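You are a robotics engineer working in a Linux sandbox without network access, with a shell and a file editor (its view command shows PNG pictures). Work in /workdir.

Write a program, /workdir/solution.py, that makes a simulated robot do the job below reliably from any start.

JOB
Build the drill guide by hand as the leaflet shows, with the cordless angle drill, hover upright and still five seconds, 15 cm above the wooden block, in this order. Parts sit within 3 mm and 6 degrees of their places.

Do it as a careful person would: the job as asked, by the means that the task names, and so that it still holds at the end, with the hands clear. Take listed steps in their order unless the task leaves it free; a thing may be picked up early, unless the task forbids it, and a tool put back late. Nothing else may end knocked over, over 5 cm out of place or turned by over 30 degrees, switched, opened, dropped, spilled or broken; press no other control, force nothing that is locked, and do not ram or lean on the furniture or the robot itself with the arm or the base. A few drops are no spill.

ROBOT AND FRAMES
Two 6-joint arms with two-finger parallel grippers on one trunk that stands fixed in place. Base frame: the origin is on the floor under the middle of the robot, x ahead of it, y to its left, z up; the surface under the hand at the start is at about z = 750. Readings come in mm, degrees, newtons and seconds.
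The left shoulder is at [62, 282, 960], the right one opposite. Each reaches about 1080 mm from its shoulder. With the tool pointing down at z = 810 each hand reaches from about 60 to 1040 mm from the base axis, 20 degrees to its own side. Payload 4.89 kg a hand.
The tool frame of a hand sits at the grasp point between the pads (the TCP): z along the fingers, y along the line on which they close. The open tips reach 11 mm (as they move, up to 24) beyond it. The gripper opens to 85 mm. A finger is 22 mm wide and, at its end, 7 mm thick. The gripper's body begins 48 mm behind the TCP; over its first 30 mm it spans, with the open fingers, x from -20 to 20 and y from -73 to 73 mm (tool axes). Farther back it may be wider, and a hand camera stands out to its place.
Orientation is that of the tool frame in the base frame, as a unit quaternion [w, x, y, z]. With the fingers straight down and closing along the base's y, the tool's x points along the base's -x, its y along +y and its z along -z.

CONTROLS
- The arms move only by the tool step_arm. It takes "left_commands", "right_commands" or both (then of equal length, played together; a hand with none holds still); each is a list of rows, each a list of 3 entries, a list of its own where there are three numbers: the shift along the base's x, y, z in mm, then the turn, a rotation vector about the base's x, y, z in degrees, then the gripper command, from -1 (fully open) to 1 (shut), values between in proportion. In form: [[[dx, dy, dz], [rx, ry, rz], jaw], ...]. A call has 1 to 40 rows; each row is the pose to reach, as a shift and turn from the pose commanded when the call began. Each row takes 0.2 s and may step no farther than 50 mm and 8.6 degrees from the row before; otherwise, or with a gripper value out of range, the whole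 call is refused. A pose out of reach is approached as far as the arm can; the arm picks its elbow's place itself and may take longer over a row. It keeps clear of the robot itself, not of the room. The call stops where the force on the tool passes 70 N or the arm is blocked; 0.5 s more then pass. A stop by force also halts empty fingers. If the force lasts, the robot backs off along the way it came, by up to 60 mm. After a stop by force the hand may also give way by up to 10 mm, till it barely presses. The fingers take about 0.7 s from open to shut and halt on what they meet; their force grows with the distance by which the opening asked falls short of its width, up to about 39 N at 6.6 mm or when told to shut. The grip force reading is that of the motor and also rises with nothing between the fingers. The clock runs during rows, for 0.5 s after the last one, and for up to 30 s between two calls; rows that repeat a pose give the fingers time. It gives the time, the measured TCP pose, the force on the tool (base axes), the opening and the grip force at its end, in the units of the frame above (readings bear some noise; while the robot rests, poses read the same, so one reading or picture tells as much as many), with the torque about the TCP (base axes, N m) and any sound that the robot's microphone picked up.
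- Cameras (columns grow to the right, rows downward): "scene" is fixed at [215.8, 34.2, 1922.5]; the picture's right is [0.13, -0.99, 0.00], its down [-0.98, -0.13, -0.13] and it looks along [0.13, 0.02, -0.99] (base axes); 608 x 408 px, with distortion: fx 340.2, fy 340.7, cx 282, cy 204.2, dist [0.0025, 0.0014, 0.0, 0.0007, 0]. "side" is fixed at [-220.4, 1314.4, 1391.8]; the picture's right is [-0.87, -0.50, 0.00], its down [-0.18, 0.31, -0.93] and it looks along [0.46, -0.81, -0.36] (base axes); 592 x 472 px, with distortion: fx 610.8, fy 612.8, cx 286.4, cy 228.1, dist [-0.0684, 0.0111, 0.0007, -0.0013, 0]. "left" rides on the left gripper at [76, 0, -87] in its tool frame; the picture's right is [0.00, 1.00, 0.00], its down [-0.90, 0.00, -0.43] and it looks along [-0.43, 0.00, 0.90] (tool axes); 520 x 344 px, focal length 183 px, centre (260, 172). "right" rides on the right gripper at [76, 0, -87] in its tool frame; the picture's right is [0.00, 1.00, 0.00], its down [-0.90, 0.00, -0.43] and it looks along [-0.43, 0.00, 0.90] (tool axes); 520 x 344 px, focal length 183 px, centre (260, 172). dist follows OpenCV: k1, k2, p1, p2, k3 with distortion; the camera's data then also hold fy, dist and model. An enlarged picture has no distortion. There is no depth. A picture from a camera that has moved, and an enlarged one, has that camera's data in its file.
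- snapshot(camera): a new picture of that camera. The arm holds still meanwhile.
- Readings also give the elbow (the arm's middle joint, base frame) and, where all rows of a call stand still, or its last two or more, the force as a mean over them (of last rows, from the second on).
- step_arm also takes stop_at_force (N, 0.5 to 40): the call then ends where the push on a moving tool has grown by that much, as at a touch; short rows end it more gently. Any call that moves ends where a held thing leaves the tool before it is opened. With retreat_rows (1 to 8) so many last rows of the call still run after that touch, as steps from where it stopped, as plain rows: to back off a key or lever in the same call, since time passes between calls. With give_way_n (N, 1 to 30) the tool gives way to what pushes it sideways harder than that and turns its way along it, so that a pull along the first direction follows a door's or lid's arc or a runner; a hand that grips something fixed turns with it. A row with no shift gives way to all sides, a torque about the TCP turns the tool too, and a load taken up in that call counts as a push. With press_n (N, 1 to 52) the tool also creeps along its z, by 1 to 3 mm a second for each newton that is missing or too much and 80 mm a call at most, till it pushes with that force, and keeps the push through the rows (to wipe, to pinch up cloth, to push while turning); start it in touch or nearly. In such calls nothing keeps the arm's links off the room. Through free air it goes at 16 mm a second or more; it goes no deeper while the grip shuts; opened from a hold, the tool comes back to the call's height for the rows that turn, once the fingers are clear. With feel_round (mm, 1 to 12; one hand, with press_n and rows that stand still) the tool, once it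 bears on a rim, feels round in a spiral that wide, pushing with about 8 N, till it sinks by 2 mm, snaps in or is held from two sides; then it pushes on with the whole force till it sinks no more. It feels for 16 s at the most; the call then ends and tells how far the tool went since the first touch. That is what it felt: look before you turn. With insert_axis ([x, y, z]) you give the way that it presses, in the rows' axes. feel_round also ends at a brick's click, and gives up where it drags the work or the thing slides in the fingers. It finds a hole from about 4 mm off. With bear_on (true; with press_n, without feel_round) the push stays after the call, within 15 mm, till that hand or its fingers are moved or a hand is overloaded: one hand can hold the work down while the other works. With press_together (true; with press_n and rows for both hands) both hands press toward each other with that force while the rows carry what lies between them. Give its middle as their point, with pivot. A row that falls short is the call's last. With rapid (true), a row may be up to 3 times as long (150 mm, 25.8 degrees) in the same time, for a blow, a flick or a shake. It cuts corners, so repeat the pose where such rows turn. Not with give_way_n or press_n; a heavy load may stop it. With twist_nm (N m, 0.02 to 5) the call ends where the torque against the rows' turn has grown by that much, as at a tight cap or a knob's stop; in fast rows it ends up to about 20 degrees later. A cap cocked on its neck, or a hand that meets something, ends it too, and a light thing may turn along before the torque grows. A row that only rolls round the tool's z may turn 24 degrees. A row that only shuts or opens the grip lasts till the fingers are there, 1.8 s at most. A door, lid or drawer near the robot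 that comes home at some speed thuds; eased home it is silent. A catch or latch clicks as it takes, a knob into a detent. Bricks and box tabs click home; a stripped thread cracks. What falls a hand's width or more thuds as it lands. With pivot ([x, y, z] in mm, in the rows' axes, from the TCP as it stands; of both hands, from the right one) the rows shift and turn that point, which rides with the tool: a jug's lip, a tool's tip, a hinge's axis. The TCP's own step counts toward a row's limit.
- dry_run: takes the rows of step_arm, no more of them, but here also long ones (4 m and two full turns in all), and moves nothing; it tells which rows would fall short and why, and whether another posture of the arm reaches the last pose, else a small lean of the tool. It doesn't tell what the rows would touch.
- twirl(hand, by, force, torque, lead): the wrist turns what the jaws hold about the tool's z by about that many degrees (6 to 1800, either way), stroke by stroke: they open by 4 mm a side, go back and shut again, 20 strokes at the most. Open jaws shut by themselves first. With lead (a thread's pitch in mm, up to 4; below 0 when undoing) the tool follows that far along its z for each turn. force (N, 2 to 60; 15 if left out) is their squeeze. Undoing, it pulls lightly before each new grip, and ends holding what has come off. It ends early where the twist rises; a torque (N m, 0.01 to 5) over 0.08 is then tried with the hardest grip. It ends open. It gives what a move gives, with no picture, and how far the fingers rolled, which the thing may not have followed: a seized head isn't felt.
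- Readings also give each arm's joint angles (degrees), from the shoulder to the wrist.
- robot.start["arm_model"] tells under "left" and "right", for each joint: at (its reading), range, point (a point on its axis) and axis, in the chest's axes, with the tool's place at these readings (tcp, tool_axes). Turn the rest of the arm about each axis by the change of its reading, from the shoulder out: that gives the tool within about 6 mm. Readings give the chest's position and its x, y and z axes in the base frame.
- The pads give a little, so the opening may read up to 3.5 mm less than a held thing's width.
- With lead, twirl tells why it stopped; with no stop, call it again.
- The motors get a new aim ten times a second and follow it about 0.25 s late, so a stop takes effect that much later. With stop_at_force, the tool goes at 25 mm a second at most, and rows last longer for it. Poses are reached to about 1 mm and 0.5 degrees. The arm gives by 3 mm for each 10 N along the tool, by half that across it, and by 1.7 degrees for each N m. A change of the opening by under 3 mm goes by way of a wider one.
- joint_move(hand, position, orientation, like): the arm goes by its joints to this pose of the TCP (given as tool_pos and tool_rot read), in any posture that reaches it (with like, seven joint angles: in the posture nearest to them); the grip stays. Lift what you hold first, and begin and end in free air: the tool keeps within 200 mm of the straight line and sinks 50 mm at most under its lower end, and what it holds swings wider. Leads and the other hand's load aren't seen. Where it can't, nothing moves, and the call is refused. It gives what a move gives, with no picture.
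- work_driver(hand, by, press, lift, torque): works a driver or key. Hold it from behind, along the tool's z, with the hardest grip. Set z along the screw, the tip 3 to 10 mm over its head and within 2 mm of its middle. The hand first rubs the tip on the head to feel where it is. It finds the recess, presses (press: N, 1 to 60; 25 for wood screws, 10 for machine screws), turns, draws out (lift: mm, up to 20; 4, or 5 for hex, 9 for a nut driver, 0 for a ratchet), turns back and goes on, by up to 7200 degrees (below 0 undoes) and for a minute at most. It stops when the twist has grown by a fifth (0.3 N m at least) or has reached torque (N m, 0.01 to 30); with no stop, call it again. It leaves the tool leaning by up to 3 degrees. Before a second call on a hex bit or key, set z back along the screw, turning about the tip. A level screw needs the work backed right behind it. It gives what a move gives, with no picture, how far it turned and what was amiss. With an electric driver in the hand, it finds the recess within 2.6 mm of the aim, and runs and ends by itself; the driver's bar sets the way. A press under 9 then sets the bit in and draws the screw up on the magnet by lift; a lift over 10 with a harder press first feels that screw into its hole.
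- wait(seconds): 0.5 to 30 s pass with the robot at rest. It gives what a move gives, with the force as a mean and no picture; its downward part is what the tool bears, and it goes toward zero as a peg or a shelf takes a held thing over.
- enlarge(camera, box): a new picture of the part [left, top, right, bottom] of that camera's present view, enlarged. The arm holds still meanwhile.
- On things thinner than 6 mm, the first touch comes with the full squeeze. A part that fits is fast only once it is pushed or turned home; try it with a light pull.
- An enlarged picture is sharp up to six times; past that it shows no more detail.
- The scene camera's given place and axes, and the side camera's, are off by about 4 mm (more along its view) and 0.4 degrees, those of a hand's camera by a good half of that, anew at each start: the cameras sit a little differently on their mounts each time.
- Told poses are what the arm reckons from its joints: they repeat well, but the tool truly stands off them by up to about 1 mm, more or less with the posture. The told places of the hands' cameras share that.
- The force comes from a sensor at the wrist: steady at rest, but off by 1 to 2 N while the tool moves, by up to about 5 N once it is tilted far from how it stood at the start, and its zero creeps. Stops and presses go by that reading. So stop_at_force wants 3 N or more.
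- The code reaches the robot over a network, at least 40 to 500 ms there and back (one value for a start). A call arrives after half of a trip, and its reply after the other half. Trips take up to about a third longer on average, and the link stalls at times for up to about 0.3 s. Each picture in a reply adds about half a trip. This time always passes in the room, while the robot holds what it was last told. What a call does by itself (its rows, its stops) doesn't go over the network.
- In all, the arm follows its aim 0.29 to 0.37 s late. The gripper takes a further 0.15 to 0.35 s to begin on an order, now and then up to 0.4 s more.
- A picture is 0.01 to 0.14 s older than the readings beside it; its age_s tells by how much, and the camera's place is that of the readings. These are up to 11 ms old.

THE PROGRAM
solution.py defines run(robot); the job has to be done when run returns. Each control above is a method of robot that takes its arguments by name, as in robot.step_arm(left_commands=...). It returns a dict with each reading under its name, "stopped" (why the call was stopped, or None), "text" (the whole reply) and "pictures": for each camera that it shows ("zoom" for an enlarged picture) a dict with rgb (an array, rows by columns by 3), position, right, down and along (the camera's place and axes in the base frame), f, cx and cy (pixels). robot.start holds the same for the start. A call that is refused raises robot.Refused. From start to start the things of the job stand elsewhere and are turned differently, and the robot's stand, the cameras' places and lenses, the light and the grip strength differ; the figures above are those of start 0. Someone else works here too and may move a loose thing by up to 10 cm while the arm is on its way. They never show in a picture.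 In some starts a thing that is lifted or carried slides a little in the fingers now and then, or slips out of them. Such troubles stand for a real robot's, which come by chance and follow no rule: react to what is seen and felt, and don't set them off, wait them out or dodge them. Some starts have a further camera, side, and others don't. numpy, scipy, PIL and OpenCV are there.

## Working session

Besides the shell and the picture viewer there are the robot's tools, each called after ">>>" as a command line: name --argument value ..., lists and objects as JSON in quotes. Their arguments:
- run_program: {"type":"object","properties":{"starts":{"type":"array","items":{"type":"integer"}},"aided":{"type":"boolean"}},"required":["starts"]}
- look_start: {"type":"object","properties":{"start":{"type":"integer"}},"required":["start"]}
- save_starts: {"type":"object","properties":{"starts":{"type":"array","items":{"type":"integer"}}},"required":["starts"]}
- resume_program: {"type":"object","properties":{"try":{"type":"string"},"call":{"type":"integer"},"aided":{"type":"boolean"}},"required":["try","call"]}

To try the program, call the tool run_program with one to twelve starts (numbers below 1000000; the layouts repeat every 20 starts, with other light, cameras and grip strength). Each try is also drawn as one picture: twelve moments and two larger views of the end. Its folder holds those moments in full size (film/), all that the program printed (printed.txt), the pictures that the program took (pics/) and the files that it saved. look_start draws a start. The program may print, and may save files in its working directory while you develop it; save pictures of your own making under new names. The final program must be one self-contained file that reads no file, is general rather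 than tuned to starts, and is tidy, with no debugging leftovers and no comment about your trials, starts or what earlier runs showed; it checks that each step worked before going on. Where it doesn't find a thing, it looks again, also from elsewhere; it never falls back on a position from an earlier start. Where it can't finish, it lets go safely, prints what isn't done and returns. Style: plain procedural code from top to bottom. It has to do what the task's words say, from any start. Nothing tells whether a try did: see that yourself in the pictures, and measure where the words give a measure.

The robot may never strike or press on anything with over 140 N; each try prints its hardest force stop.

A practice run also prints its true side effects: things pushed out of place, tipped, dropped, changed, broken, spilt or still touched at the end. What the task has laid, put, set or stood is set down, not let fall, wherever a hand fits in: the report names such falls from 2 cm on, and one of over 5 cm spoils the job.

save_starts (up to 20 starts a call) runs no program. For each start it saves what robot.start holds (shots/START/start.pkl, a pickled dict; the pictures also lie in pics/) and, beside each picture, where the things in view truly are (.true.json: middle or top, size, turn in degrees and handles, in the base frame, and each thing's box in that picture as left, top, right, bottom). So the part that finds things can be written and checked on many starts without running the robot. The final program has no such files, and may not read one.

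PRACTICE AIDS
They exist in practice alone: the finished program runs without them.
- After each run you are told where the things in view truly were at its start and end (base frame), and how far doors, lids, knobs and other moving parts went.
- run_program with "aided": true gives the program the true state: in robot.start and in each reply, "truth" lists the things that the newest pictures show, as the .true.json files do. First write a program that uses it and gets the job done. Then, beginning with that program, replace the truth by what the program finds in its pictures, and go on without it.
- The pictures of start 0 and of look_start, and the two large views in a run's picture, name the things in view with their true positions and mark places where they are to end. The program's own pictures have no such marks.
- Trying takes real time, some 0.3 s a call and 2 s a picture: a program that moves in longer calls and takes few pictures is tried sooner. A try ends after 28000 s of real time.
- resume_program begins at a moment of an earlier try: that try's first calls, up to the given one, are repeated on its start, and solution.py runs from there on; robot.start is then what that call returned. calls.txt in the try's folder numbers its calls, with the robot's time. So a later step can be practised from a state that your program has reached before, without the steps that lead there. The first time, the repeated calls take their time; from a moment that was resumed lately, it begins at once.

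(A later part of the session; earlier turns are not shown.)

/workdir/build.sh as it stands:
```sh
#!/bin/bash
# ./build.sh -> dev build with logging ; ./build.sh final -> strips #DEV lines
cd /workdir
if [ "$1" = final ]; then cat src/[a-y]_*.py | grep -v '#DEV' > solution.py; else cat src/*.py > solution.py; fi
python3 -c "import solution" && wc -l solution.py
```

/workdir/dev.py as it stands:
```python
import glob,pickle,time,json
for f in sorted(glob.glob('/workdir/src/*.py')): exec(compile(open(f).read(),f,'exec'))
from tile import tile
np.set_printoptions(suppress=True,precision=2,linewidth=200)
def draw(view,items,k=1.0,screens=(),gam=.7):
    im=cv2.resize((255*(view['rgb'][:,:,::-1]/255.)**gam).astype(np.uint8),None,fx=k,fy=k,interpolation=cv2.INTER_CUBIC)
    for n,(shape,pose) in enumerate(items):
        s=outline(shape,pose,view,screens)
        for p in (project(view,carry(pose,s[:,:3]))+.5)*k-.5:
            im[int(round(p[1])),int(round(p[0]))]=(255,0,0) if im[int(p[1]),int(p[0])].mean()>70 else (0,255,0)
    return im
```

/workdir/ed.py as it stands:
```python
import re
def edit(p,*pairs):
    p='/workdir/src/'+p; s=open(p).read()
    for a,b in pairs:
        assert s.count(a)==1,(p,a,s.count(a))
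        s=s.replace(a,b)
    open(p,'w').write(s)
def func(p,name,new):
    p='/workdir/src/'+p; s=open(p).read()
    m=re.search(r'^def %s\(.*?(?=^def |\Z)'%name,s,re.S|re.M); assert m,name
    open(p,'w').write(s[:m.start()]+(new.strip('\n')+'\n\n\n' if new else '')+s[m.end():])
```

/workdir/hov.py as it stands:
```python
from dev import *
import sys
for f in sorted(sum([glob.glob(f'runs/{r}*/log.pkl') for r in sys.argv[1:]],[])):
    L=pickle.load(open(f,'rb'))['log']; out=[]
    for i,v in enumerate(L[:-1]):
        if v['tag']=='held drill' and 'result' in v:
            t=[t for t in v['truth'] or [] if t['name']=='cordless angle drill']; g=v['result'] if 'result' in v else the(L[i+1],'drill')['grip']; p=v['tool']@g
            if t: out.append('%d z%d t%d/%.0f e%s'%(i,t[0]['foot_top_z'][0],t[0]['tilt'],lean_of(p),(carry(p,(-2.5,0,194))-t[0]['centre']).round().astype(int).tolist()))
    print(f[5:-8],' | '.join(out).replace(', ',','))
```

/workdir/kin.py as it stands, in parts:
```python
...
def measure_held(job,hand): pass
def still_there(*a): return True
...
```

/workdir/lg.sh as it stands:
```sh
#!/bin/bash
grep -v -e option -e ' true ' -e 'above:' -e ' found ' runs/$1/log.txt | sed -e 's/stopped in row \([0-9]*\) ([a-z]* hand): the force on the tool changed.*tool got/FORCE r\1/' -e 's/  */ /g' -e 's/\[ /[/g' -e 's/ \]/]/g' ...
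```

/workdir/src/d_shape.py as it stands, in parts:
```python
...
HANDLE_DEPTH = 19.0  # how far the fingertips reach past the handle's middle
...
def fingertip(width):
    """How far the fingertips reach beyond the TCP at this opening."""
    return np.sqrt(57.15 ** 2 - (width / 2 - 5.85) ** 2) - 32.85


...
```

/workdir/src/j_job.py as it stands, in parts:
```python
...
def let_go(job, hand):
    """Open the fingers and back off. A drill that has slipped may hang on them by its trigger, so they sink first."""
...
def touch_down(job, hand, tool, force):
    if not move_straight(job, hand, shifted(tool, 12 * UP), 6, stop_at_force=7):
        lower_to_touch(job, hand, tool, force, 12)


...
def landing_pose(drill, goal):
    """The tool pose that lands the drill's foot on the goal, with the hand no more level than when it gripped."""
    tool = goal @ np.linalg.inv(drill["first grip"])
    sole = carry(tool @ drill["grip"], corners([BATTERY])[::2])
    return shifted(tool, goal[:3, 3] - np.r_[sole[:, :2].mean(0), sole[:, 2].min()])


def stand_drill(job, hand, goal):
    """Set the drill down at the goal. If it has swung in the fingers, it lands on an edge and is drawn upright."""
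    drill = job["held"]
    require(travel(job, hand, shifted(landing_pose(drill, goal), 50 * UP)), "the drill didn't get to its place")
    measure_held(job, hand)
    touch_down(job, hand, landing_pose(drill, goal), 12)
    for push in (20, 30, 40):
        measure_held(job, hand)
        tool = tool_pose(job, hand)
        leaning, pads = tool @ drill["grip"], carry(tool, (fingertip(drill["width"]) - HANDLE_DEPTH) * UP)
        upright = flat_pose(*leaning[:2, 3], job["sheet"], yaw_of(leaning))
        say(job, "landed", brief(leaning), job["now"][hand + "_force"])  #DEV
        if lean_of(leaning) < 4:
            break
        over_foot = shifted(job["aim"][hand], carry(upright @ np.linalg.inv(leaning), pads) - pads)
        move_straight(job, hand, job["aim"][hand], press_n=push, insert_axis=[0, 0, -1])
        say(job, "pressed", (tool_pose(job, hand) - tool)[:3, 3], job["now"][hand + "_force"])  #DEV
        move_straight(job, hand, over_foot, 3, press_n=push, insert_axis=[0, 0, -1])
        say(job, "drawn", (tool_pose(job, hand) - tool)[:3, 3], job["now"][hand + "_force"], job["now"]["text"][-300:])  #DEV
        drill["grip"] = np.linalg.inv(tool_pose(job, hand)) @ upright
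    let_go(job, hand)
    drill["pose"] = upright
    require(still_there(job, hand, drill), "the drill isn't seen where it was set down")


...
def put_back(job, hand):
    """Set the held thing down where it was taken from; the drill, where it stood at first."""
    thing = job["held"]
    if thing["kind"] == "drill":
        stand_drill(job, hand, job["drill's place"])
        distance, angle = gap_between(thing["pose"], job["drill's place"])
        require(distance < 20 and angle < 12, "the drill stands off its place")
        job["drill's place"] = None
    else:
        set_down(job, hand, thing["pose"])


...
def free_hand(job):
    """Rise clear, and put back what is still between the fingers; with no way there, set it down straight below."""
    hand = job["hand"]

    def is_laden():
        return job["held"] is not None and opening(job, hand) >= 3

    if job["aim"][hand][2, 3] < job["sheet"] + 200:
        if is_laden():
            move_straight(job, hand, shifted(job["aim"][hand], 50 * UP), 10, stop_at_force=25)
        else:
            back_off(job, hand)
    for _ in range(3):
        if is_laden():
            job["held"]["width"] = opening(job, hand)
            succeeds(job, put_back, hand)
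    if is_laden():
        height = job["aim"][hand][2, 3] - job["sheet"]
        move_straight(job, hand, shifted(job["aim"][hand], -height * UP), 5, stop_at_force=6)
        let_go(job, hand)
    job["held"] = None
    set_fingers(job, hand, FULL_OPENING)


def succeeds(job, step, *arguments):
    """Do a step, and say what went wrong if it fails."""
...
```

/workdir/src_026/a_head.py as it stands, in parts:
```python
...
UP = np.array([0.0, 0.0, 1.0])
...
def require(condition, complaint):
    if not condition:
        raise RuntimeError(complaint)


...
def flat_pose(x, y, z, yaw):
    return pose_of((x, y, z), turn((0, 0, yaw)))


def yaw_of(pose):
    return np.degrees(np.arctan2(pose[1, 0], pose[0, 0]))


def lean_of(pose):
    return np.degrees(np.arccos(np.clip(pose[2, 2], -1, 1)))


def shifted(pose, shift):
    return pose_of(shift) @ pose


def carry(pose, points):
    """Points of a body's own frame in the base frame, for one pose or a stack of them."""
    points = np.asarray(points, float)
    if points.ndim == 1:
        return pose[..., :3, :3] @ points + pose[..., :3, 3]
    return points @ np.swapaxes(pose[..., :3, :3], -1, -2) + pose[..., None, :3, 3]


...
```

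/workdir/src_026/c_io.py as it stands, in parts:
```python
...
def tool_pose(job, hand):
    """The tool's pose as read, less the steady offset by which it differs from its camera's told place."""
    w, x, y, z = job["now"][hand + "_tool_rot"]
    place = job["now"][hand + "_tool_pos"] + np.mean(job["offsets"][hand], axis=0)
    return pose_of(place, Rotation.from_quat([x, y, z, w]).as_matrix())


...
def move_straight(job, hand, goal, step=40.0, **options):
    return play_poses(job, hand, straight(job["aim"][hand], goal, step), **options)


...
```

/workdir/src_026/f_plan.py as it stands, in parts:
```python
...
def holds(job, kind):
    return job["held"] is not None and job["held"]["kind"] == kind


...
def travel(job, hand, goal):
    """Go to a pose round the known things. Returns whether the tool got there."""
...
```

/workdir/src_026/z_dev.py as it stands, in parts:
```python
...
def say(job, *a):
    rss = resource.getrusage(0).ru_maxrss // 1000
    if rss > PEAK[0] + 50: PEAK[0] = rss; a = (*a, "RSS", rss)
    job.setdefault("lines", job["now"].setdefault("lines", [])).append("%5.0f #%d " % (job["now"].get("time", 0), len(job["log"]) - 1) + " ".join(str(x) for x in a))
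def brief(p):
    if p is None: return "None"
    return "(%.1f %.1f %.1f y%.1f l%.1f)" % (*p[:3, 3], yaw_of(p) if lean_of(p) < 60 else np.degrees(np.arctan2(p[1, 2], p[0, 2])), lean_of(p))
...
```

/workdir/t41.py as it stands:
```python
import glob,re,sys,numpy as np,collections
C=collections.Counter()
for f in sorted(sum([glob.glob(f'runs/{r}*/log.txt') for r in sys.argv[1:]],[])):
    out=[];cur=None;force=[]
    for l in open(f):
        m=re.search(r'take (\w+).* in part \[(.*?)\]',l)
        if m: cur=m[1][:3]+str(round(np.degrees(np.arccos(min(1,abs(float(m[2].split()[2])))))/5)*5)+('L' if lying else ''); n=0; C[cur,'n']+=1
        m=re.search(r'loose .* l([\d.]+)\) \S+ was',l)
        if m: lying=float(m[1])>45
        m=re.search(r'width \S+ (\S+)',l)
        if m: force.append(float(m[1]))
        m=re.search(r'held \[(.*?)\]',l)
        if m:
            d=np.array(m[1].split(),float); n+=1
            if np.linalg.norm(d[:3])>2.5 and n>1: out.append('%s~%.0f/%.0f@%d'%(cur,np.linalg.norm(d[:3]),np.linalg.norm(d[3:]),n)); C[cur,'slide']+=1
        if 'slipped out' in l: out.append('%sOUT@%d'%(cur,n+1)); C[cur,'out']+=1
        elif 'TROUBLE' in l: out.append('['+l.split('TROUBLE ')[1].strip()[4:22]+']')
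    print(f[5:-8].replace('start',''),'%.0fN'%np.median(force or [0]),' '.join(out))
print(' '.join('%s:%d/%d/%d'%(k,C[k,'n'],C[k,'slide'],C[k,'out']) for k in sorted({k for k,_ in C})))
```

```bash
cd /workdir && python3 - <<'E'
from ed import *
func('j_job.py','stand_drill','''def right_drill(job, hand):
    """A drill that has swung in the fingers lands on an edge: press it down and draw it upright. Returns its pose."""
    drill = job["held"]
    for push in (20, 30, 40):
        measure_held(job, hand)
        tool = tool_pose(job, hand)
        leaning, pads = tool @ drill["grip"], carry(tool, (fingertip(drill["width"]) - HANDLE_DEPTH) * UP)
        upright = flat_pose(*leaning[:2, 3], job["sheet"], yaw_of(leaning))
        say(job, "landed", brief(leaning), job["now"][hand + "_force"])  #DEV
        if lean_of(leaning) < 4:
            break
        over_foot = shifted(job["aim"][hand], carry(upright @ np.linalg.inv(leaning), pads) - pads)
        for pose in (job["aim"][hand], over_foot):
            move_straight(job, hand, pose, 3, press_n=push, insert_axis=[0, 0, -1])
        drill["grip"] = np.linalg.inv(tool_pose(job, hand)) @ upright
    return upright


def stand_drill(job, hand, goal):
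    drill = job["held"]
    require(travel(job, hand, shifted(landing_pose(drill, goal), 50 * UP)), "the drill didn't get to its place")
    measure_held(job, hand)
    touch_down(job, hand, landing_pose(drill, goal), 12)
    upright = right_drill(job, hand)
    let_go(job, hand)
    drill["pose"] = upright
    require(still_there(job, hand, drill), "the drill isn't seen where it was set down")
''')
edit('j_job.py',('distance < 20 and angle < 12','distance < 20 and angle < 7'),
('''5, stop_at_force=6)
        let_go(job, hand)
''','''5, stop_at_force=6)
        if holds(job, "drill"):
            succeeds(job, right_drill, hand)
        let_go(job, hand)
'''))
E
./build.sh; python3 kin.py plain 4 8
```

```text
2007 solution.py
4 cpu 35 sim 399 OK posL0.9 posL1.3 barL0.9 blaR1.1 golR1.0 driR9.9 golL2.5 driR4.0 ['#1 views 4 RSS 108'] 0
8 cpu 34 sim 356 OK posL0.9 posL1.2 barR7.1 blaR1.3 golR1.4 golL1.4 driR2.7 [] 0
```

>>> run_program --starts '[200,204,206,208,211,214,218,205,201,213,215,219]' --aided true

```text
start 200: the program ran to its end; ended at 642 s after 253 calls; force stops 0; side effects: none; picture: runs/028_start200/film.png
truly, at the start (base frame, mm): guide post middle [508.0, -100.0, 773.0], turned 77.0 degrees; guide post middle [611.0, 62.0, 799.0], turned -45.0 degrees; guide bar middle [323.0, -183.0, 779.0], turned 63.0 degrees; gold drill bushing middle [475.0, 55.0, 779.0], turned -26.0 degrees; black drill bushing middle [422.0, 88.0, 779.0], turned 149.0 degrees; gold drill bushing middle [465.0, -145.0, 779.0], turned -77.0 degrees; cordless angle drill middle [728.0, 12.0, 956.0], turned -65.0 degrees; wooden block middle [556.0, 208.0, 806.0], turned 90.0 degrees; gold drill bit middle [755.0, -45.0, 1074.0], turned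 -35.0 degrees; drill chuck middle [737.0, -6.0, 1074.0], turned to -0.0 degrees (shut 0.0, open 360.0); drill direction switch middle [725.0, 20.0, 974.0], slid to -0.0 (shut -5.0, open 5.0); drill trigger middle [730.0, 8.0, 941.0], slid to -0.0 (shut 0.0, open 7.0); plywood sheet middle [582.0, -9.0, 756.0], turned 90.0 degrees; guide parts board middle [385.0, -60.0, 781.0], turned -90.0 degrees; two amp-hour battery pack middle [729.0, 10.0, 798.0], turned -65.0 degrees; bar clamp middle [424.0, 305.0, 681.0], turned 152.0 degrees
truly, at the end (base frame, mm): guide post middle [499.0, 220.0, 858.0], turned -135.0 degrees; guide post middle [651.0, 219.0, 858.0], turned -30.0 degrees; guide bar middle [575.0, 220.0, 878.0], turned 180.0 degrees; gold drill bushing middle [613.0, 219.0, 880.0], turned 19.0 degrees; black drill bushing middle [575.0, 220.0, 880.0], turned 148.0 degrees; gold drill bushing middle [537.0, 220.0, 880.0], turned 60.0 degrees; cordless angle drill middle [729.0, 13.0, 956.0], turned -65.0 degrees; wooden block middle [557.0, 208.0, 806.0], turned 90.0 degrees; drill guide leaflet middle [569.0, 572.0, 883.0], turned -92.0 degrees
truly, parts that move: drill chuck turns from 0 (shut) to 360 (open) degrees: -0 at the start, -0 to -0 on the way, -0 at the end; drill direction switch slides from -5 (shut) to 5 (open) mm: -0 at the start, -0 to -0 on the way, 0 at the end; drill trigger slides from 0 (shut) to 7 (open) mm: -0 at the start, -0 to -0 on the way, -0 at the end; sliding clamp jaw slides from 0 (shut) to 135 (open) mm: 41.7 at the start, 41.7 to 41.7 on the way, 41.7 at the end; clamp pump lever turns from 0 (shut) to 19 (open) degrees: -0 at the start, -0 to -0 on the way, -0 at the end
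Trouble: the gold bushing slipped out
The guide is built, and the drill has hovered over the block.

start 204: the program ran to its end; ended at 647 s after 247 calls; force stops 0; side effects: none; picture: runs/028_start204/film.png
truly, at the start (base frame, mm): guide post middle [505.0, -46.0, 799.0], turned 167.0 degrees; guide post middle [451.0, 7.0, 799.0], turned 46.0 degrees; guide bar middle [337.0, -92.0, 784.0], turned -113.0 degrees; gold drill bushing middle [720.0, 25.0, 779.0], turned -84.0 degrees; black drill bushing middle [579.0, 5.0, 779.0], turned 64.0 degrees; gold drill bushing middle [501.0, -156.0, 779.0], turned -178.0 degrees; cordless angle drill middle [728.0, -87.0, 956.0], turned -65.0 degrees; wooden block middle [556.0, 108.0, 806.0], turned 90.0 degrees; gold drill bit middle [755.0, -145.0, 1074.0], turned -36.0 degrees; drill chuck middle [737.0, -106.0, 1074.0], turned to -0.0 degrees (shut 0.0, open 360.0); drill direction switch middle [725.0, -80.0, 974.0], slid to -0.0 (shut -5.0, open 5.0); drill trigger middle [730.0, -91.0, 941.0], slid to -0.0 (shut 0.0, open 7.0); bar clamp middle [424.0, 205.0, 681.0], turned 152.0 degrees; drill guide leaflet middle [608.0, 437.0, 883.0], turned -90.0 degrees; guide parts board middle [385.0, -160.0, 781.0], turned -90.0 degrees
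truly, at the end (base frame, mm): guide post middle [650.0, 119.0, 858.0], turned -163.0 degrees; guide post middle [498.0, 119.0, 858.0], turned 67.0 degrees; guide bar middle [574.0, 120.0, 878.0], turned 180.0 degrees; gold drill bushing middle [612.0, 120.0, 880.0], turned -129.0 degrees; black drill bushing middle [573.0, 120.0, 880.0], turned 109.0 degrees; gold drill bushing middle [535.0, 121.0, 880.0], turned -178.0 degrees; cordless angle drill middle [728.0, -87.0, 956.0], turned -62.0 degrees; wooden block middle [556.0, 108.0, 806.0], turned 90.0 degrees
truly, parts that move: drill chuck turns from 0 (shut) to 360 (open) degrees: -0 at the start, -0 to -0 on the way, 0 at the end; drill direction switch slides from -5 (shut) to 5 (open) mm: -0 at the start, -0 to -0 on the way, 0 at the end; drill trigger slides from 0 (shut) to 7 (open) mm: -0 at the start, -0 to -0 on the way, -0 at the end; sliding clamp jaw slides from 0 (shut) to 135 (open) mm: 41.7 at the start, 41.7 to 41.7 on the way, 41.7 at the end; clamp pump lever turns from 0 (shut) to 19 (open) degrees: -0 at the start, -0 to -0 on the way, -0 at the end
The guide is built, and the drill has hovered over the block.

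start 206: the program ran to its end; ended at 603 s after 242 calls; force stops 0; side effects: none; picture: runs/028_start206/film.png
truly, at the start (base frame, mm): guide post middle [484.0, -34.0, 799.0], turned -2.0 degrees; guide post middle [501.0, 114.0, 773.0], turned 90.0 degrees; guide bar middle [320.0, 44.0, 781.0], turned 118.0 degrees; gold drill bushing middle [490.0, 192.0, 779.0], turned -165.0 degrees; black drill bushing middle [500.0, 16.0, 779.0], turned -80.0 degrees; gold drill bushing middle [691.0, -31.0, 779.0], turned 15.0 degrees; cordless angle drill middle [728.0, 62.0, 956.0], turned -65.0 degrees; wooden block middle [701.0, 246.0, 806.0], turned -77.0 degrees; gold drill bit middle [755.0, 5.0, 1074.0], turned -37.0 degrees; drill chuck middle [737.0, 44.0, 1074.0], turned to -0.0 degrees (shut 0.0, open 360.0); drill direction switch middle [725.0, 70.0, 974.0], slid to -0.0 (shut -5.0, open 5.0); drill trigger middle [730.0, 58.0, 941.0], slid to -0.0 (shut 0.0, open 7.0); bar clamp middle [424.0, 355.0, 681.0], turned 152.0 degrees; guide parts board middle [385.0, -10.0, 781.0], turned -90.0 degrees; plywood sheet middle [582.0, 41.0, 756.0], turned 90.0 degrees; drill guide leaflet middle [560.0, 621.0, 883.0], turned -95.0 degrees
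truly, at the end (base frame, mm): guide post middle [760.0, 248.0, 858.0], turned 26.0 degrees; guide post middle [612.0, 213.0, 858.0], turned -152.0 degrees; guide bar middle [687.0, 231.0, 878.0], turned -167.0 degrees; gold drill bushing middle [724.0, 240.0, 880.0], turned -167.0 degrees; black drill bushing middle [687.0, 231.0, 880.0], turned -36.0 degrees; gold drill bushing middle [650.0, 222.0, 880.0], turned 28.0 degrees; cordless angle drill middle [727.0, 62.0, 956.0], turned -65.0 degrees; wooden block middle [701.0, 246.0, 806.0], turned -77.0 degrees; drill guide leaflet middle [560.0, 621.0, 883.0], turned -95.0 degrees
truly, parts that move: drill chuck turns from 0 (shut) to 360 (open) degrees: -0 at the start, -0 to -0 on the way, 0 at the end; drill direction switch slides from -5 (shut) to 5 (open) mm: -0 at the start, -0 to -0 on the way, 0 at the end; drill trigger slides from 0 (shut) to 7 (open) mm: -0 at the start, -0 to -0 on the way, -0 at the end; sliding clamp jaw slides from 0 (shut) to 135 (open) mm: 41.7 at the start, 41.7 to 41.7 on the way, 41.7 at the end
The guide is built, and the drill has hovered over the block.

start 208: the program ran to its end; ended at 743 s after 296 calls; force stops 0; side effects: none; picture: runs/028_start208/film.png
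truly, at the start (base frame, mm): guide post middle [537.0, -24.0, 799.0], turned 64.0 degrees; guide post middle [445.0, -36.0, 799.0], turned -139.0 degrees; guide bar middle [266.0, -275.0, 775.0], turned 104.0 degrees; gold drill bushing middle [623.0, -211.0, 779.0], turned -102.0 degrees; black drill bushing middle [420.0, -176.0, 779.0], turned -155.0 degrees; gold drill bushing middle [501.0, -263.0, 779.0], turned 140.0 degrees; cordless angle drill middle [678.0, -87.0, 956.0], turned -65.0 degrees; wooden block middle [506.0, 108.0, 806.0], turned 90.0 degrees; gold drill bit middle [705.0, -145.0, 1074.0], turned -35.0 degrees; drill chuck middle [687.0, -106.0, 1074.0], turned to -0.0 degrees (shut 0.0, open 360.0); drill direction switch middle [675.0, -80.0, 974.0], slid to -0.0 (shut -5.0, open 5.0); drill trigger middle [680.0, -91.0, 941.0], slid to -0.0 (shut 0.0, open 7.0); bar clamp middle [374.0, 205.0, 681.0], turned 152.0 degrees; two amp-hour battery pack middle [679.0, -90.0, 798.0], turned -65.0 degrees
truly, at the end (base frame, mm): guide post middle [448.0, 119.0, 858.0], turned 78.0 degrees; guide post middle [600.0, 119.0, 858.0], turned -139.0 degrees; guide bar middle [524.0, 119.0, 878.0], turned 180.0 degrees; gold drill bushing middle [486.0, 120.0, 880.0], turned -72.0 degrees; black drill bushing middle [524.0, 119.0, 880.0], turned -170.0 degrees; gold drill bushing middle [563.0, 119.0, 880.0], turned 156.0 degrees; cordless angle drill middle [679.0, -88.0, 956.0], turned -65.0 degrees; wooden block middle [507.0, 107.0, 806.0], turned 90.0 degrees; drill guide leaflet middle [490.0, 486.0, 883.0], turned -87.0 degrees
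truly, parts that move: drill chuck turns from 0 (shut) to 360 (open) degrees: -0 at the start, -0 to -0 on the way, 0 at the end; drill direction switch slides from -5 (shut) to 5 (open) mm: -0 at the start, -0 to -0 on the way, 0 at the end; drill trigger slides from 0 (shut) to 7 (open) mm: -0 at the start, -0 to 1 on the way, -0 at the end; sliding clamp jaw slides from 0 (shut) to 135 (open) mm: 41.7 at the start, 41.7 to 41.7 on the way, 41.7 at the end; clamp pump lever turns from 0 (shut) to 19 (open) degrees: -0 at the start, -0 to -0 on the way, -0 at the end
Trouble: the drill has slipped, and needs a new grip
Trouble: the drill stands off its place
The guide is built, and the drill has hovered over the block.

start 211: the program ran to its end; ended at 515 s after 220 calls; force stops 0; side effects: none; picture: runs/028_start211/film.png
truly, at the start (base frame, mm): guide post middle [526.0, -116.0, 799.0], turned 55.0 degrees; guide post middle [579.0, -279.0, 799.0], turned -104.0 degrees; guide bar middle [289.0, -188.0, 785.0], turned 109.0 degrees; gold drill bushing middle [515.0, -227.0, 779.0], turned -59.0 degrees; black drill bushing middle [572.0, -64.0, 779.0], turned 126.0 degrees; gold drill bushing middle [406.0, -365.0, 771.0], turned -18.0 degrees; cordless angle drill middle [678.0, -138.0, 956.0], turned -65.0 degrees; wooden block middle [506.0, 58.0, 806.0], turned 90.0 degrees; gold drill bit middle [705.0, -195.0, 1074.0], turned -36.0 degrees; drill chuck middle [687.0, -156.0, 1074.0], turned to -0.0 degrees (shut 0.0, open 360.0); drill direction switch middle [675.0, -130.0, 974.0], slid to -0.0 (shut -5.0, open 5.0); drill trigger middle [680.0, -142.0, 941.0], slid to -0.0 (shut 0.0, open 7.0); plywood sheet middle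 [532.0, -159.0, 756.0], turned 90.0 degrees; guide parts board middle [335.0, -210.0, 781.0], turned -90.0 degrees; two amp-hour battery pack middle [679.0, -140.0, 798.0], turned -65.0 degrees; bar clamp middle [374.0, 155.0, 681.0], turned 152.0 degrees
truly, at the end (base frame, mm): guide post middle [601.0, 70.0, 858.0], turned 71.0 degrees; guide post middle [449.0, 70.0, 858.0], turned 151.0 degrees; guide bar middle [525.0, 70.0, 878.0], turned 180.0 degrees; gold drill bushing middle [564.0, 70.0, 880.0], turned -89.0 degrees; black drill bushing middle [525.0, 70.0, 880.0], turned 112.0 degrees; gold drill bushing middle [487.0, 70.0, 880.0], turned 90.0 degrees; cordless angle drill middle [679.0, -136.0, 956.0], turned -65.0 degrees; wooden block middle [507.0, 58.0, 806.0], turned 90.0 degrees; drill guide leaflet middle [487.0, 434.0, 883.0], turned -93.0 degrees
truly, parts that move: drill chuck turns from 0 (shut) to 360 (open) degrees: -0 at the start, -0 to -0 on the way, 0 at the end; drill direction switch slides from -5 (shut) to 5 (open) mm: -0 at the start, -0 to -0 on the way, 0 at the end; drill trigger slides from 0 (shut) to 7 (open) mm: -0 at the start, -0 to -0 on the way, -0 at the end; sliding clamp jaw slides from 0 (shut) to 135 (open) mm: 41.7 at the start, 41.7 to 41.7 on the way, 41.7 at the end
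The guide is built, and the drill has hovered over the block.

start 214: the program ran to its end; ended at 540 s after 219 calls; force stops 0; side effects: none; picture: runs/028_start214/film.png
truly, at the start (base frame, mm): guide post middle [534.0, -86.0, 799.0], turned 140.0 degrees; guide post middle [439.0, -24.0, 799.0], turned 81.0 degrees; guide bar middle [314.0, -188.0, 783.0], turned -94.0 degrees; gold drill bushing middle [444.0, -268.0, 779.0], turned -23.0 degrees; black drill bushing middle [419.0, -76.0, 779.0], turned -140.0 degrees; gold drill bushing middle [421.0, -206.0, 779.0], turned -113.0 degrees; cordless angle drill middle [678.0, -38.0, 956.0], turned -65.0 degrees; wooden block middle [506.0, 158.0, 806.0], turned 90.0 degrees; drill chuck middle [687.0, -56.0, 1074.0], turned to -0.0 degrees (shut 0.0, open 360.0); drill direction switch middle [675.0, -30.0, 974.0], slid to -0.0 (shut -5.0, open 5.0); gold drill bit middle [705.0, -95.0, 1074.0], turned -35.0 degrees; drill trigger middle [680.0, -42.0, 941.0], slid to -0.0 (shut 0.0, open 7.0); bar clamp middle [374.0, 255.0, 681.0], turned 152.0 degrees; guide parts board middle [335.0, -110.0, 781.0], turned -90.0 degrees; two amp-hour battery pack middle [679.0, -40.0, 798.0], turned -65.0 degrees; plywood sheet middle [532.0, -59.0, 756.0], turned 90.0 degrees
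truly, at the end (base frame, mm): guide post middle [448.0, 170.0, 858.0], turned 159.0 degrees; guide post middle [600.0, 170.0, 858.0], turned 81.0 degrees; guide bar middle [524.0, 170.0, 878.0], turned 1.0 degrees; gold drill bushing middle [486.0, 170.0, 880.0], turned 22.0 degrees; black drill bushing middle [523.0, 170.0, 880.0], turned -94.0 degrees; gold drill bushing middle [562.0, 170.0, 880.0], turned -67.0 degrees; cordless angle drill middle [679.0, -38.0, 956.0], turned -65.0 degrees; wooden block middle [507.0, 158.0, 806.0], turned 90.0 degrees; drill guide leaflet middle [518.0, 521.0, 883.0], turned -86.0 degrees
truly, parts that move: drill chuck turns from 0 (shut) to 360 (open) degrees: -0 at the start, -0 to -0 on the way, 0 at the end; drill direction switch slides from -5 (shut) to 5 (open) mm: -0 at the start, -0 to -0 on the way, 0 at the end; drill trigger slides from 0 (shut) to 7 (open) mm: -0 at the start, -0 to -0 on the way, -0 at the end; sliding clamp jaw slides from 0 (shut) to 135 (open) mm: 41.7 at the start, 41.7 to 41.7 on the way, 41.7 at the end
The guide is built, and the drill has hovered over the block.

start 218: the program ran to its end; ended at 529 s after 221 calls; force stops 0; side effects: none; picture: runs/028_start218/film.png
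truly, at the start (base frame, mm): guide post middle [618.0, -103.0, 799.0], turned -169.0 degrees; guide post middle [524.0, -83.0, 799.0], turned 115.0 degrees; guide bar middle [285.0, 54.0, 779.0], turned -92.0 degrees; gold drill bushing middle [377.0, -195.0, 779.0], turned 93.0 degrees; black drill bushing middle [442.0, -182.0, 779.0], turned 28.0 degrees; gold drill bushing middle [361.0, 80.0, 779.0], turned 18.0 degrees; cordless angle drill middle [678.0, 13.0, 956.0], turned -65.0 degrees; wooden block middle [569.0, 150.0, 806.0], turned 91.0 degrees; gold drill bit middle [705.0, -45.0, 1074.0], turned -36.0 degrees; drill chuck middle [687.0, -6.0, 1074.0], turned to -0.0 degrees (shut 0.0, open 360.0); drill direction switch middle [675.0, 20.0, 974.0], slid to -0.0 (shut -5.0, open 5.0); drill trigger middle [680.0, 9.0, 941.0], slid to -0.0 (shut 0.0, open 7.0); bar clamp middle [374.0, 305.0, 681.0], turned 152.0 degrees; guide parts board middle [335.0, -60.0, 781.0], turned -90.0 degrees; plywood sheet middle [532.0, -8.0, 756.0], turned 90.0 degrees; two amp-hour battery pack middle [679.0, 10.0, 798.0], turned -65.0 degrees
truly, at the end (base frame, mm): guide post middle [662.0, 164.0, 858.0], turned -123.0 degrees; guide post middle [510.0, 161.0, 858.0], turned -154.0 degrees; guide bar middle [586.0, 163.0, 878.0], turned -179.0 degrees; gold drill bushing middle [548.0, 162.0, 880.0], turned 64.0 degrees; black drill bushing middle [586.0, 163.0, 880.0], turned 73.0 degrees; gold drill bushing middle [624.0, 164.0, 880.0], turned -41.0 degrees; cordless angle drill middle [676.0, 12.0, 956.0], turned -65.0 degrees; wooden block middle [569.0, 150.0, 806.0], turned 91.0 degrees; drill guide leaflet middle [527.0, 578.0, 883.0], turned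 -93.0 degrees
truly, parts that move: drill chuck turns from 0 (shut) to 360 (open) degrees: -0 at the start, -0 to -0 on the way, 0 at the end; drill direction switch slides from -5 (shut) to 5 (open) mm: -0 at the start, -0 to -0 on the way, 0 at the end; drill trigger slides from 0 (shut) to 7 (open) mm: -0 at the start, -0 to -0 on the way, -0 at the end; sliding clamp jaw slides from 0 (shut) to 135 (open) mm: 41.7 at the start, 41.7 to 41.7 on the way, 41.7 at the end
The guide is built, and the drill has hovered over the block.

start 205: the program ran to its end; ended at 532 s after 220 calls; force stops 0; side effects: none; picture: runs/028_start205/film.png
truly, at the start (base frame, mm): guide post middle [660.0, 98.0, 799.0], turned -29.0 degrees; guide post middle [628.0, -69.0, 799.0], turned 177.0 degrees; guide bar middle [374.0, 22.0, 776.0], turned -142.0 degrees; gold drill bushing middle [711.0, -9.0, 779.0], turned 172.0 degrees; black drill bushing middle [721.0, 85.0, 779.0], turned -109.0 degrees; gold drill bushing middle [739.0, -62.0, 779.0], turned 90.0 degrees; cordless angle drill middle [806.0, -153.0, 956.0], turned -110.0 degrees; wooden block middle [823.0, 107.0, 806.0], turned 45.0 degrees; gold drill bit middle [785.0, -212.0, 1074.0], turned -80.0 degrees; drill chuck middle [800.0, -172.0, 1074.0], turned to -0.0 degrees (shut 0.0, open 360.0); drill direction switch middle [809.0, -145.0, 974.0], slid to -0.0 (shut -5.0, open 5.0); drill trigger middle [805.0, -157.0, 941.0], slid to -0.0 (shut 0.0, open 7.0); bar clamp middle [798.0, 269.0, 681.0], turned 107.0 degrees; guide parts board middle [513.0, 39.0, 781.0], turned -135.0 degrees
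truly, at the end (base frame, mm): guide post middle [898.0, 49.0, 858.0], turned -44.0 degrees; guide post middle [790.0, 156.0, 858.0], turned -153.0 degrees; guide bar middle [844.0, 103.0, 878.0], turned -45.0 degrees; gold drill bushing middle [817.0, 130.0, 880.0], turned 142.0 degrees; black drill bushing middle [844.0, 103.0, 880.0], turned -110.0 degrees; gold drill bushing middle [870.0, 76.0, 880.0], turned 75.0 degrees; cordless angle drill middle [806.0, -155.0, 956.0], turned -108.0 degrees; wooden block middle [823.0, 107.0, 806.0], turned 45.0 degrees
truly, parts that move: drill chuck turns from 0 (shut) to 360 (open) degrees: -0 at the start, -0 to -0 on the way, 0 at the end; drill direction switch slides from -5 (shut) to 5 (open) mm: -0 at the start, -0 to -0 on the way, -0 at the end; drill trigger slides from 0 (shut) to 7 (open) mm: -0 at the start, -0 to -0 on the way, -0 at the end; sliding clamp jaw slides from 0 (shut) to 135 (open) mm: 41.7 at the start, 41.7 to 41.7 on the way, 41.7 at the end; clamp release button slides from 0 (shut) to 5 (open) mm: -0 at the start, -0 to -0 on the way, -0 at the end; clamp pump lever turns from 0 (shut) to 19 (open) degrees: -0 at the start, -0 to -0 on the way, -0 at the end
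The guide is built, and the drill has hovered over the block.

start 201: the program ran to its end; ended at 651 s after 222 calls; force stops 0; side effects: none; picture: runs/028_start201/film.png
truly, at the start (base frame, mm): guide post middle [561.0, -54.0, 799.0], turned -66.0 degrees; guide post middle [672.0, 175.0, 799.0], turned 5.0 degrees; guide bar middle [319.0, 108.0, 777.0], turned -102.0 degrees; gold drill bushing middle [474.0, -104.0, 779.0], turned 36.0 degrees; black drill bushing middle [521.0, 65.0, 779.0], turned -179.0 degrees; gold drill bushing middle [596.0, 175.0, 779.0], turned 91.0 degrees; cordless angle drill middle [728.0, 62.0, 956.0], turned -65.0 degrees; wooden block middle [556.0, 258.0, 806.0], turned 90.0 degrees; gold drill bit middle [755.0, 5.0, 1074.0], turned -36.0 degrees; drill chuck middle [737.0, 44.0, 1074.0], turned to -0.0 degrees (shut 0.0, open 360.0); drill direction switch middle [725.0, 70.0, 974.0], slid to -0.0 (shut -5.0, open 5.0); drill trigger middle [730.0, 58.0, 941.0], slid to -0.0 (shut 0.0, open 7.0); drill guide leaflet middle [603.0, 633.0, 883.0], turned -89.0 degrees; bar clamp middle [424.0, 355.0, 681.0], turned 152.0 degrees; guide parts board middle [385.0, -10.0, 781.0], turned -90.0 degrees; plywood sheet middle [582.0, 41.0, 756.0], turned 90.0 degrees
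truly, at the end (base frame, mm): guide post middle [651.0, 269.0, 858.0], turned -52.0 degrees; guide post middle [498.0, 270.0, 858.0], turned 34.0 degrees; guide bar middle [574.0, 270.0, 878.0], turned 180.0 degrees; gold drill bushing middle [612.0, 270.0, 880.0], turned 81.0 degrees; black drill bushing middle [574.0, 270.0, 880.0], turned 150.0 degrees; gold drill bushing middle [536.0, 271.0, 880.0], turned 60.0 degrees; cordless angle drill middle [730.0, 62.0, 956.0], turned -65.0 degrees; wooden block middle [557.0, 258.0, 806.0], turned 90.0 degrees
truly, parts that move: drill chuck turns from 0 (shut) to 360 (open) degrees: -0 at the start, -0 to -0 on the way, 0 at the end; drill direction switch slides from -5 (shut) to 5 (open) mm: -0 at the start, -0 to -0 on the way, 0 at the end; drill trigger slides from 0 (shut) to 7 (open) mm: -0 at the start, -0 to -0 on the way, -0 at the end; sliding clamp jaw slides from 0 (shut) to 135 (open) mm: 41.7 at the start, 41.7 to 41.7 on the way, 41.7 at the end; clamp pump lever turns from 0 (shut) to 19 (open) degrees: -0 at the start, -0 to -0 on the way, -0 at the end
The guide is built, and the drill has hovered over the block.

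start 213: the program ran to its end; ended at 563 s after 222 calls; force stops 0; side effects: none; picture: runs/028_start213/film.png
truly, at the start (base frame, mm): guide post middle [382.0, -163.0, 799.0], turned 73.0 degrees; guide post middle [427.0, 12.0, 799.0], turned -45.0 degrees; guide bar middle [262.0, -35.0, 779.0], turned 95.0 degrees; gold drill bushing middle [560.0, 116.0, 779.0], turned -50.0 degrees; black drill bushing middle [494.0, 122.0, 779.0], turned 124.0 degrees; gold drill bushing middle [467.0, -12.0, 779.0], turned -173.0 degrees; cordless angle drill middle [678.0, 62.0, 956.0], turned -65.0 degrees; wooden block middle [455.0, 207.0, 806.0], turned -92.0 degrees; gold drill bit middle [705.0, 5.0, 1074.0], turned -34.0 degrees; drill chuck middle [687.0, 44.0, 1074.0], turned to -0.0 degrees (shut 0.0, open 360.0); drill direction switch middle [675.0, 70.0, 974.0], slid to -0.0 (shut -5.0, open 5.0); drill trigger middle [680.0, 58.0, 941.0], slid to -0.0 (shut 0.0, open 7.0); masking tape strip middle [752.0, 459.0, 750.0], turned 170.0 degrees; masking tape strip middle [762.0, 557.0, 750.0], turned 172.0 degrees; masking tape strip middle [847.0, 496.0, 750.0], turned 83.0 degrees; drill guide leaflet middle [510.0, 657.0, 883.0], turned -100.0 degrees
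truly, at the end (base frame, mm): guide post middle [360.0, 199.0, 858.0], turned 91.0 degrees; guide post middle [513.0, 193.0, 858.0], turned 43.0 degrees; guide bar middle [436.0, 196.0, 878.0], turned -2.0 degrees; gold drill bushing middle [398.0, 198.0, 880.0], turned 8.0 degrees; black drill bushing middle [437.0, 196.0, 880.0], turned 123.0 degrees; gold drill bushing middle [474.0, 195.0, 880.0], turned -145.0 degrees; cordless angle drill middle [680.0, 64.0, 956.0], turned -64.0 degrees; wooden block middle [455.0, 207.0, 806.0], turned -92.0 degrees; drill guide leaflet middle [510.0, 657.0, 883.0], turned -100.0 degrees
truly, parts that move: drill chuck turns from 0 (shut) to 360 (open) degrees: -0 at the start, -0 to -0 on the way, -0 at the end; drill direction switch slides from -5 (shut) to 5 (open) mm: -0 at the start, -0 to -0 on the way, 0 at the end; drill trigger slides from 0 (shut) to 7 (open) mm: -0 at the start, -0 to -0 on the way, -0 at the end; sliding clamp jaw slides from 0 (shut) to 135 (open) mm: 41.7 at the start, 41.7 to 41.7 on the way, 41.7 at the end
The guide is built, and the drill has hovered over the block.

start 215: the program ran to its end; ended at 537 s after 219 calls; force stops 0; side effects: none; picture: runs/028_start215/film.png
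truly, at the start (base frame, mm): guide post middle [569.0, -99.0, 799.0], turned -146.0 degrees; guide post middle [537.0, -265.0, 799.0], turned 26.0 degrees; guide bar middle [298.0, -11.0, 772.0], turned 98.0 degrees; gold drill bushing middle [620.0, -198.0, 779.0], turned -6.0 degrees; black drill bushing middle [467.0, -10.0, 779.0], turned -22.0 degrees; gold drill bushing middle [576.0, -148.0, 779.0], turned 46.0 degrees; cordless angle drill middle [728.0, -38.0, 956.0], turned -65.0 degrees; wooden block middle [585.0, 110.0, 806.0], turned -85.0 degrees; gold drill bit middle [755.0, -95.0, 1074.0], turned -35.0 degrees; drill chuck middle [737.0, -56.0, 1074.0], turned to -0.0 degrees (shut 0.0, open 360.0); drill direction switch middle [725.0, -30.0, 974.0], slid to -0.0 (shut -5.0, open 5.0); drill guide leaflet middle [563.0, 557.0, 883.0], turned -80.0 degrees; masking tape strip middle [802.0, 359.0, 750.0], turned 170.0 degrees; drill trigger middle [730.0, -42.0, 941.0], slid to -0.0 (shut 0.0, open 7.0); bar clamp middle [424.0, 255.0, 681.0], turned 152.0 degrees; masking tape strip middle [812.0, 457.0, 750.0], turned 172.0 degrees
truly, at the end (base frame, mm): guide post middle [493.0, 90.0, 858.0], turned -141.0 degrees; guide post middle [644.0, 103.0, 858.0], turned 15.0 degrees; guide bar middle [569.0, 96.0, 878.0], turned -175.0 degrees; gold drill bushing middle [607.0, 99.0, 880.0], turned -16.0 degrees; black drill bushing middle [569.0, 96.0, 880.0], turned -2.0 degrees; gold drill bushing middle [531.0, 93.0, 880.0], turned 50.0 degrees; cordless angle drill middle [729.0, -38.0, 956.0], turned -65.0 degrees; wooden block middle [585.0, 110.0, 806.0], turned -85.0 degrees; drill guide leaflet middle [563.0, 557.0, 883.0], turned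 -80.0 degrees
truly, parts that move: drill chuck turns from 0 (shut) to 360 (open) degrees: -0 at the start, -0 to -0 on the way, 0 at the end; drill direction switch slides from -5 (shut) to 5 (open) mm: -0 at the start, -0 to -0 on the way, 0 at the end; drill trigger slides from 0 (shut) to 7 (open) mm: -0 at the start, -0 to -0 on the way, -0 at the end; sliding clamp jaw slides from 0 (shut) to 135 (open) mm: 41.7 at the start, 41.7 to 41.7 on the way, 41.7 at the end
The guide is built, and the drill has hovered over the block.

start 219: the program ran to its end; ended at 605 s after 241 calls; force stops 0; side effects: none; picture: runs/028_start219/film.png
truly, at the start (base frame, mm): guide post middle [511.0, -99.0, 799.0], turned -90.0 degrees; guide post middle [563.0, -37.0, 799.0], turned -170.0 degrees; guide bar middle [349.0, -132.0, 785.0], turned 88.0 degrees; gold drill bushing middle [511.0, -24.0, 779.0], turned 63.0 degrees; black drill bushing middle [609.0, 16.0, 779.0], turned 69.0 degrees; gold drill bushing middle [575.0, -129.0, 779.0], turned 83.0 degrees; cordless angle drill middle [728.0, -88.0, 956.0], turned -65.0 degrees; wooden block middle [556.0, 108.0, 806.0], turned 90.0 degrees; gold drill bit middle [755.0, -145.0, 1074.0], turned -36.0 degrees; drill chuck middle [737.0, -106.0, 1074.0], turned to -0.0 degrees (shut 0.0, open 360.0); drill direction switch middle [725.0, -80.0, 974.0], slid to -0.0 (shut -5.0, open 5.0); drill trigger middle [730.0, -92.0, 941.0], slid to -0.0 (shut 0.0, open 7.0); guide parts board middle [385.0, -160.0, 781.0], turned -90.0 degrees; bar clamp middle [424.0, 205.0, 681.0], turned 152.0 degrees; plywood sheet middle [582.0, -109.0, 756.0], turned 90.0 degrees; two amp-hour battery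 pack middle [729.0, -90.0, 798.0], turned -65.0 degrees
truly, at the end (base frame, mm): guide post middle [649.0, 119.0, 858.0], turned -52.0 degrees; guide post middle [497.0, 119.0, 858.0], turned -151.0 degrees; guide bar middle [573.0, 119.0, 878.0], turned 180.0 degrees; gold drill bushing middle [611.0, 119.0, 880.0], turned 14.0 degrees; black drill bushing middle [572.0, 119.0, 880.0], turned 114.0 degrees; gold drill bushing middle [534.0, 120.0, 880.0], turned 113.0 degrees; cordless angle drill middle [729.0, -86.0, 956.0], turned -65.0 degrees; wooden block middle [555.0, 107.0, 806.0], turned 90.0 degrees; drill guide leaflet middle [552.0, 502.0, 883.0], turned -90.0 degrees
truly, parts that move: drill chuck turns from 0 (shut) to 360 (open) degrees: -0 at the start, -0 to -0 on the way, -0 at the end; drill direction switch slides from -5 (shut) to 5 (open) mm: -0 at the start, -0 to -0 on the way, 0 at the end; drill trigger slides from 0 (shut) to 7 (open) mm: -0 at the start, -0 to -0 on the way, -0 at the end; sliding clamp jaw slides from 0 (shut) to 135 (open) mm: 41.7 at the start, 41.7 to 41.7 on the way, 41.7 at the end
Trouble: the gold bushing isn't where it was seen
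The guide is built, and the drill has hovered over the block.
```

```bash
cd /workdir; cp -r src src_028; python3 hov.py 028 | sed -e 's/ e\[[^]]*\]//g' | cut -c1-230; python3 t41.py 028 | cut -c1-160; ./lg.sh 028_start208 | tail -32 | cut -c1-120; grep -h -e "NO ROUTE" -e "stop: None" -e "blocked" runs/028*/log.txt | head
```

```text
028_start200 101 z818 t0/1 | 102 z862 t0/1 | 103 z1056 t1/1 | 104 z1056 t1/1 | 105 z868 t0/1 | 106 z819 t0/1
028_start201 88 z818 t0/1 | 89 z862 t0/1 | 90 z1056 t1/0 | 91 z1056 t1/0 | 92 z869 t0/1 | 93 z819 t0/1
028_start204 78 z818 t0/1 | 79 z863 t0/1 | 80 z870 t1/0 | 81 z819 t0/1 | 98 z818 t0/1 | 99 z863 t0/0 | 100 z1051 t0/1 | 101 z1055 t0/0 | 102 z1055 t0/0 | 103 z869 t1/1 | 104 z819 t0/0
028_start205 88 z818 t0/0 | 89 z862 t0/1 | 90 z1049 t2/2 | 91 z1057 t1/0 | 92 z1057 t1/0 | 93 z869 t1/1 | 94 z819 t0/0
028_start206 94 z818 t0/0 | 95 z862 t0/0 | 96 z1058 t1/1 | 97 z1058 t1/1 | 98 z870 t1/0 | 99 z819 t0/0
028_start208 88 z818 t0/1 | 89 z823 t22/22 | 92 z870 t23/23 | 95 z815 t23/23 | 98 z819 t5/5 | 101 z818 t0/1 | 116 z818 t0/1 | 117 z863 t0/1 | 118 z1057 t0/0 | 119 z1057 t0/0 | 120 z870 t0/0 | 121 z819 t0/1
028_start211 88 z818 t0/1 | 89 z862 t0/1 | 90 z1056 t0/1 | 91 z1057 t0/1 | 92 z869 t0/0 | 93 z819 t0/1
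028_start213 88 z818 t0/1 | 89 z862 t0/0 | 90 z1050 t1/2 | 91 z1057 t1/0 | 92 z1057 t1/0 | 93 z870 t0/0 | 94 z819 t0/0
028_start214 88 z818 t0/0 | 89 z863 t0/1 | 90 z1057 t0/2 | 91 z1056 t0/2 | 92 z871 t0/1 | 93 z819 t0/1
028_start215 88 z818 t0/1 | 89 z863 t0/1 | 90 z1057 t0/0 | 91 z1057 t0/0 | 92 z869 t0/1 | 93 z819 t0/1
028_start218 88 z818 t0/1 | 89 z863 t0/1 | 90 z1056 t1/1 | 91 z1056 t1/1 | 92 z869 t0/0 | 93 z819 t0/1
028_start219 96 z818 t0/0 | 97 z862 t0/1 | 98 z1057 t0/1 | 99 z1057 t0/1 | 100 z869 t0/0 | 101 z819 t0/1
028_200 30N bar0~3/0@3 gol0OUT@3
028_201 40N 
028_204 30N dri60~6/2@3
028_205 22N dri60~7/2@3
028_206 22N 
028_208 41N dri60~43/14@2 [drill has slipped,] dri60~92/39@3 dri60~3/1@4 dri60~13/15@5 [drill stands off i]
028_211 34N 
028_213 42N dri60~7/2@3
028_214 25N dri60~6/1@3 dri60~6/1@5
028_215 40N 
028_218 26N dri60~3/2@3 dri60~3/1@6
028_219 26N [gold bushing isn't] gol60L~3/4@3
bar0:7/1/0 bar10:4/0/0 bar20:1/0/0 bla0:10/0/0 bla15:2/0/0 dri60:14/11/0 gol0:15/0/1 gol15:7/0/0 gol60L:2/1/0 gol75L:1/0/0 pos0:17/0/0 pos15:5/0/0 pos45L:1/0/0 
 553 #95 held [2.9 0.2 -1. 0.2 1.1 0.6] 0.68
 570 #97 watched [2.2 -0.7 0.8 0.2 0.1 0.] 0.55
 570 #97 landed (678.9 -92.3 779.0 y-50.5 l22.6) [-1.3, 4.1, -15.3]
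 581 #98 held [3.3 1.2 -12.6 13.1 3.9 5.9] 0.42
 594 #100 watched [1. 1.4 -12.5 1.2 4.7 -0.2] 0.54
 594 #100 landed (668.5 -97.7 767.4 y-51.4 l4.9) [-3.4, 7.5, 5.1]
 600 #101 held [0.9 -0.5 -1.2 1.2 0.9 0.9] 0.67
 614 #103 watched [0.2 -2.1 0.9 0.9 -0.2 -0.1] 0.56
 614 #103 landed (669.2 -100.3 761.8 y-52.1 l0.6) [-1.9, 7.1, 14.4]
 623 #103 stop: None [13. 1.5] [-1.8, 3.6, 0.1]
 627 #105 pre drill 0.74 0.74
 627 #105 TROUBLE the drill stands off its place
 667 #111 sits bar [0.01 -0.81 0.12] 0.3 0.79
 667 #111 sits black [-0.02 -1.39 -0.29] 0.7 0.77
 667 #111 sits gold [-0.01 -0.49 -0.42] 0.7 0.8
 667 #111 sits gold [0.39 -1.09 -0.37] 0.6 0.71
 680 #113 loose drill (671.3 -103.1 762.5 y-52.1 l0.0) 0.52 was (672.3 -104.1 762.5 y-52.1 l0.0)
 680 #113 take drill right z [0.68 0.53 -0.5] in part [0. 0.87 -0.5] w 50.0 gap 16 cost 3.75 to (505.6 109.3 1001.5 y-52
 693 #115 pre drill 0.74 0.74
 702 #115 width 50.7 41.6 [-1.8, 3.1, 0.2]
 702 #116 held [1.2 0.7 -0.6 -0.4 -1.1 0.4] 0.58
 704 #117 held [-0.5 0. 1. 0.7 1.5 -0.] 0.53
 710 #118 held [0.4 -0.1 -0.3 -0.2 0.1 -0.1] 0.49
 710 #118 hover 1 (504.8 109.1 1000.8 y-51.9 l0.2) [-1.3, 3.3, -15.8] 50.7
 718 #119 held [0.1 -0.1 -0.1 0.1 0.1 0.] 0.51
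 718 #119 hover 1.3 (504.8 108.8 1000.7 y-52.0 l0.3) [-1.2, 3.4, -16.0] 50.7
 724 #120 held [-0.3 0.1 0.3 -0.1 -0.4 -0.] 0.52
 729 #120 stop: FORCE r9 [10.5 0.5] [-1.7, 4.7, -13.1]
 729 #120 down: miss [0.15 0.03 -1.49] [-1.7, 4.7, -13.1] before -15.8
 729 #121 held [0.9 0.1 -2. -0.4 -0.7 0.2] 0.58
 729 #121 landed (677.7 -91.3 761.6 y-65.2 l1.0) [-1.7, 4.7, -13.1]
 737 #123 pre drill 0.74 0.74
  623 #103    stop: None [13.   1.5] [-1.8, 3.6, 0.1]
```

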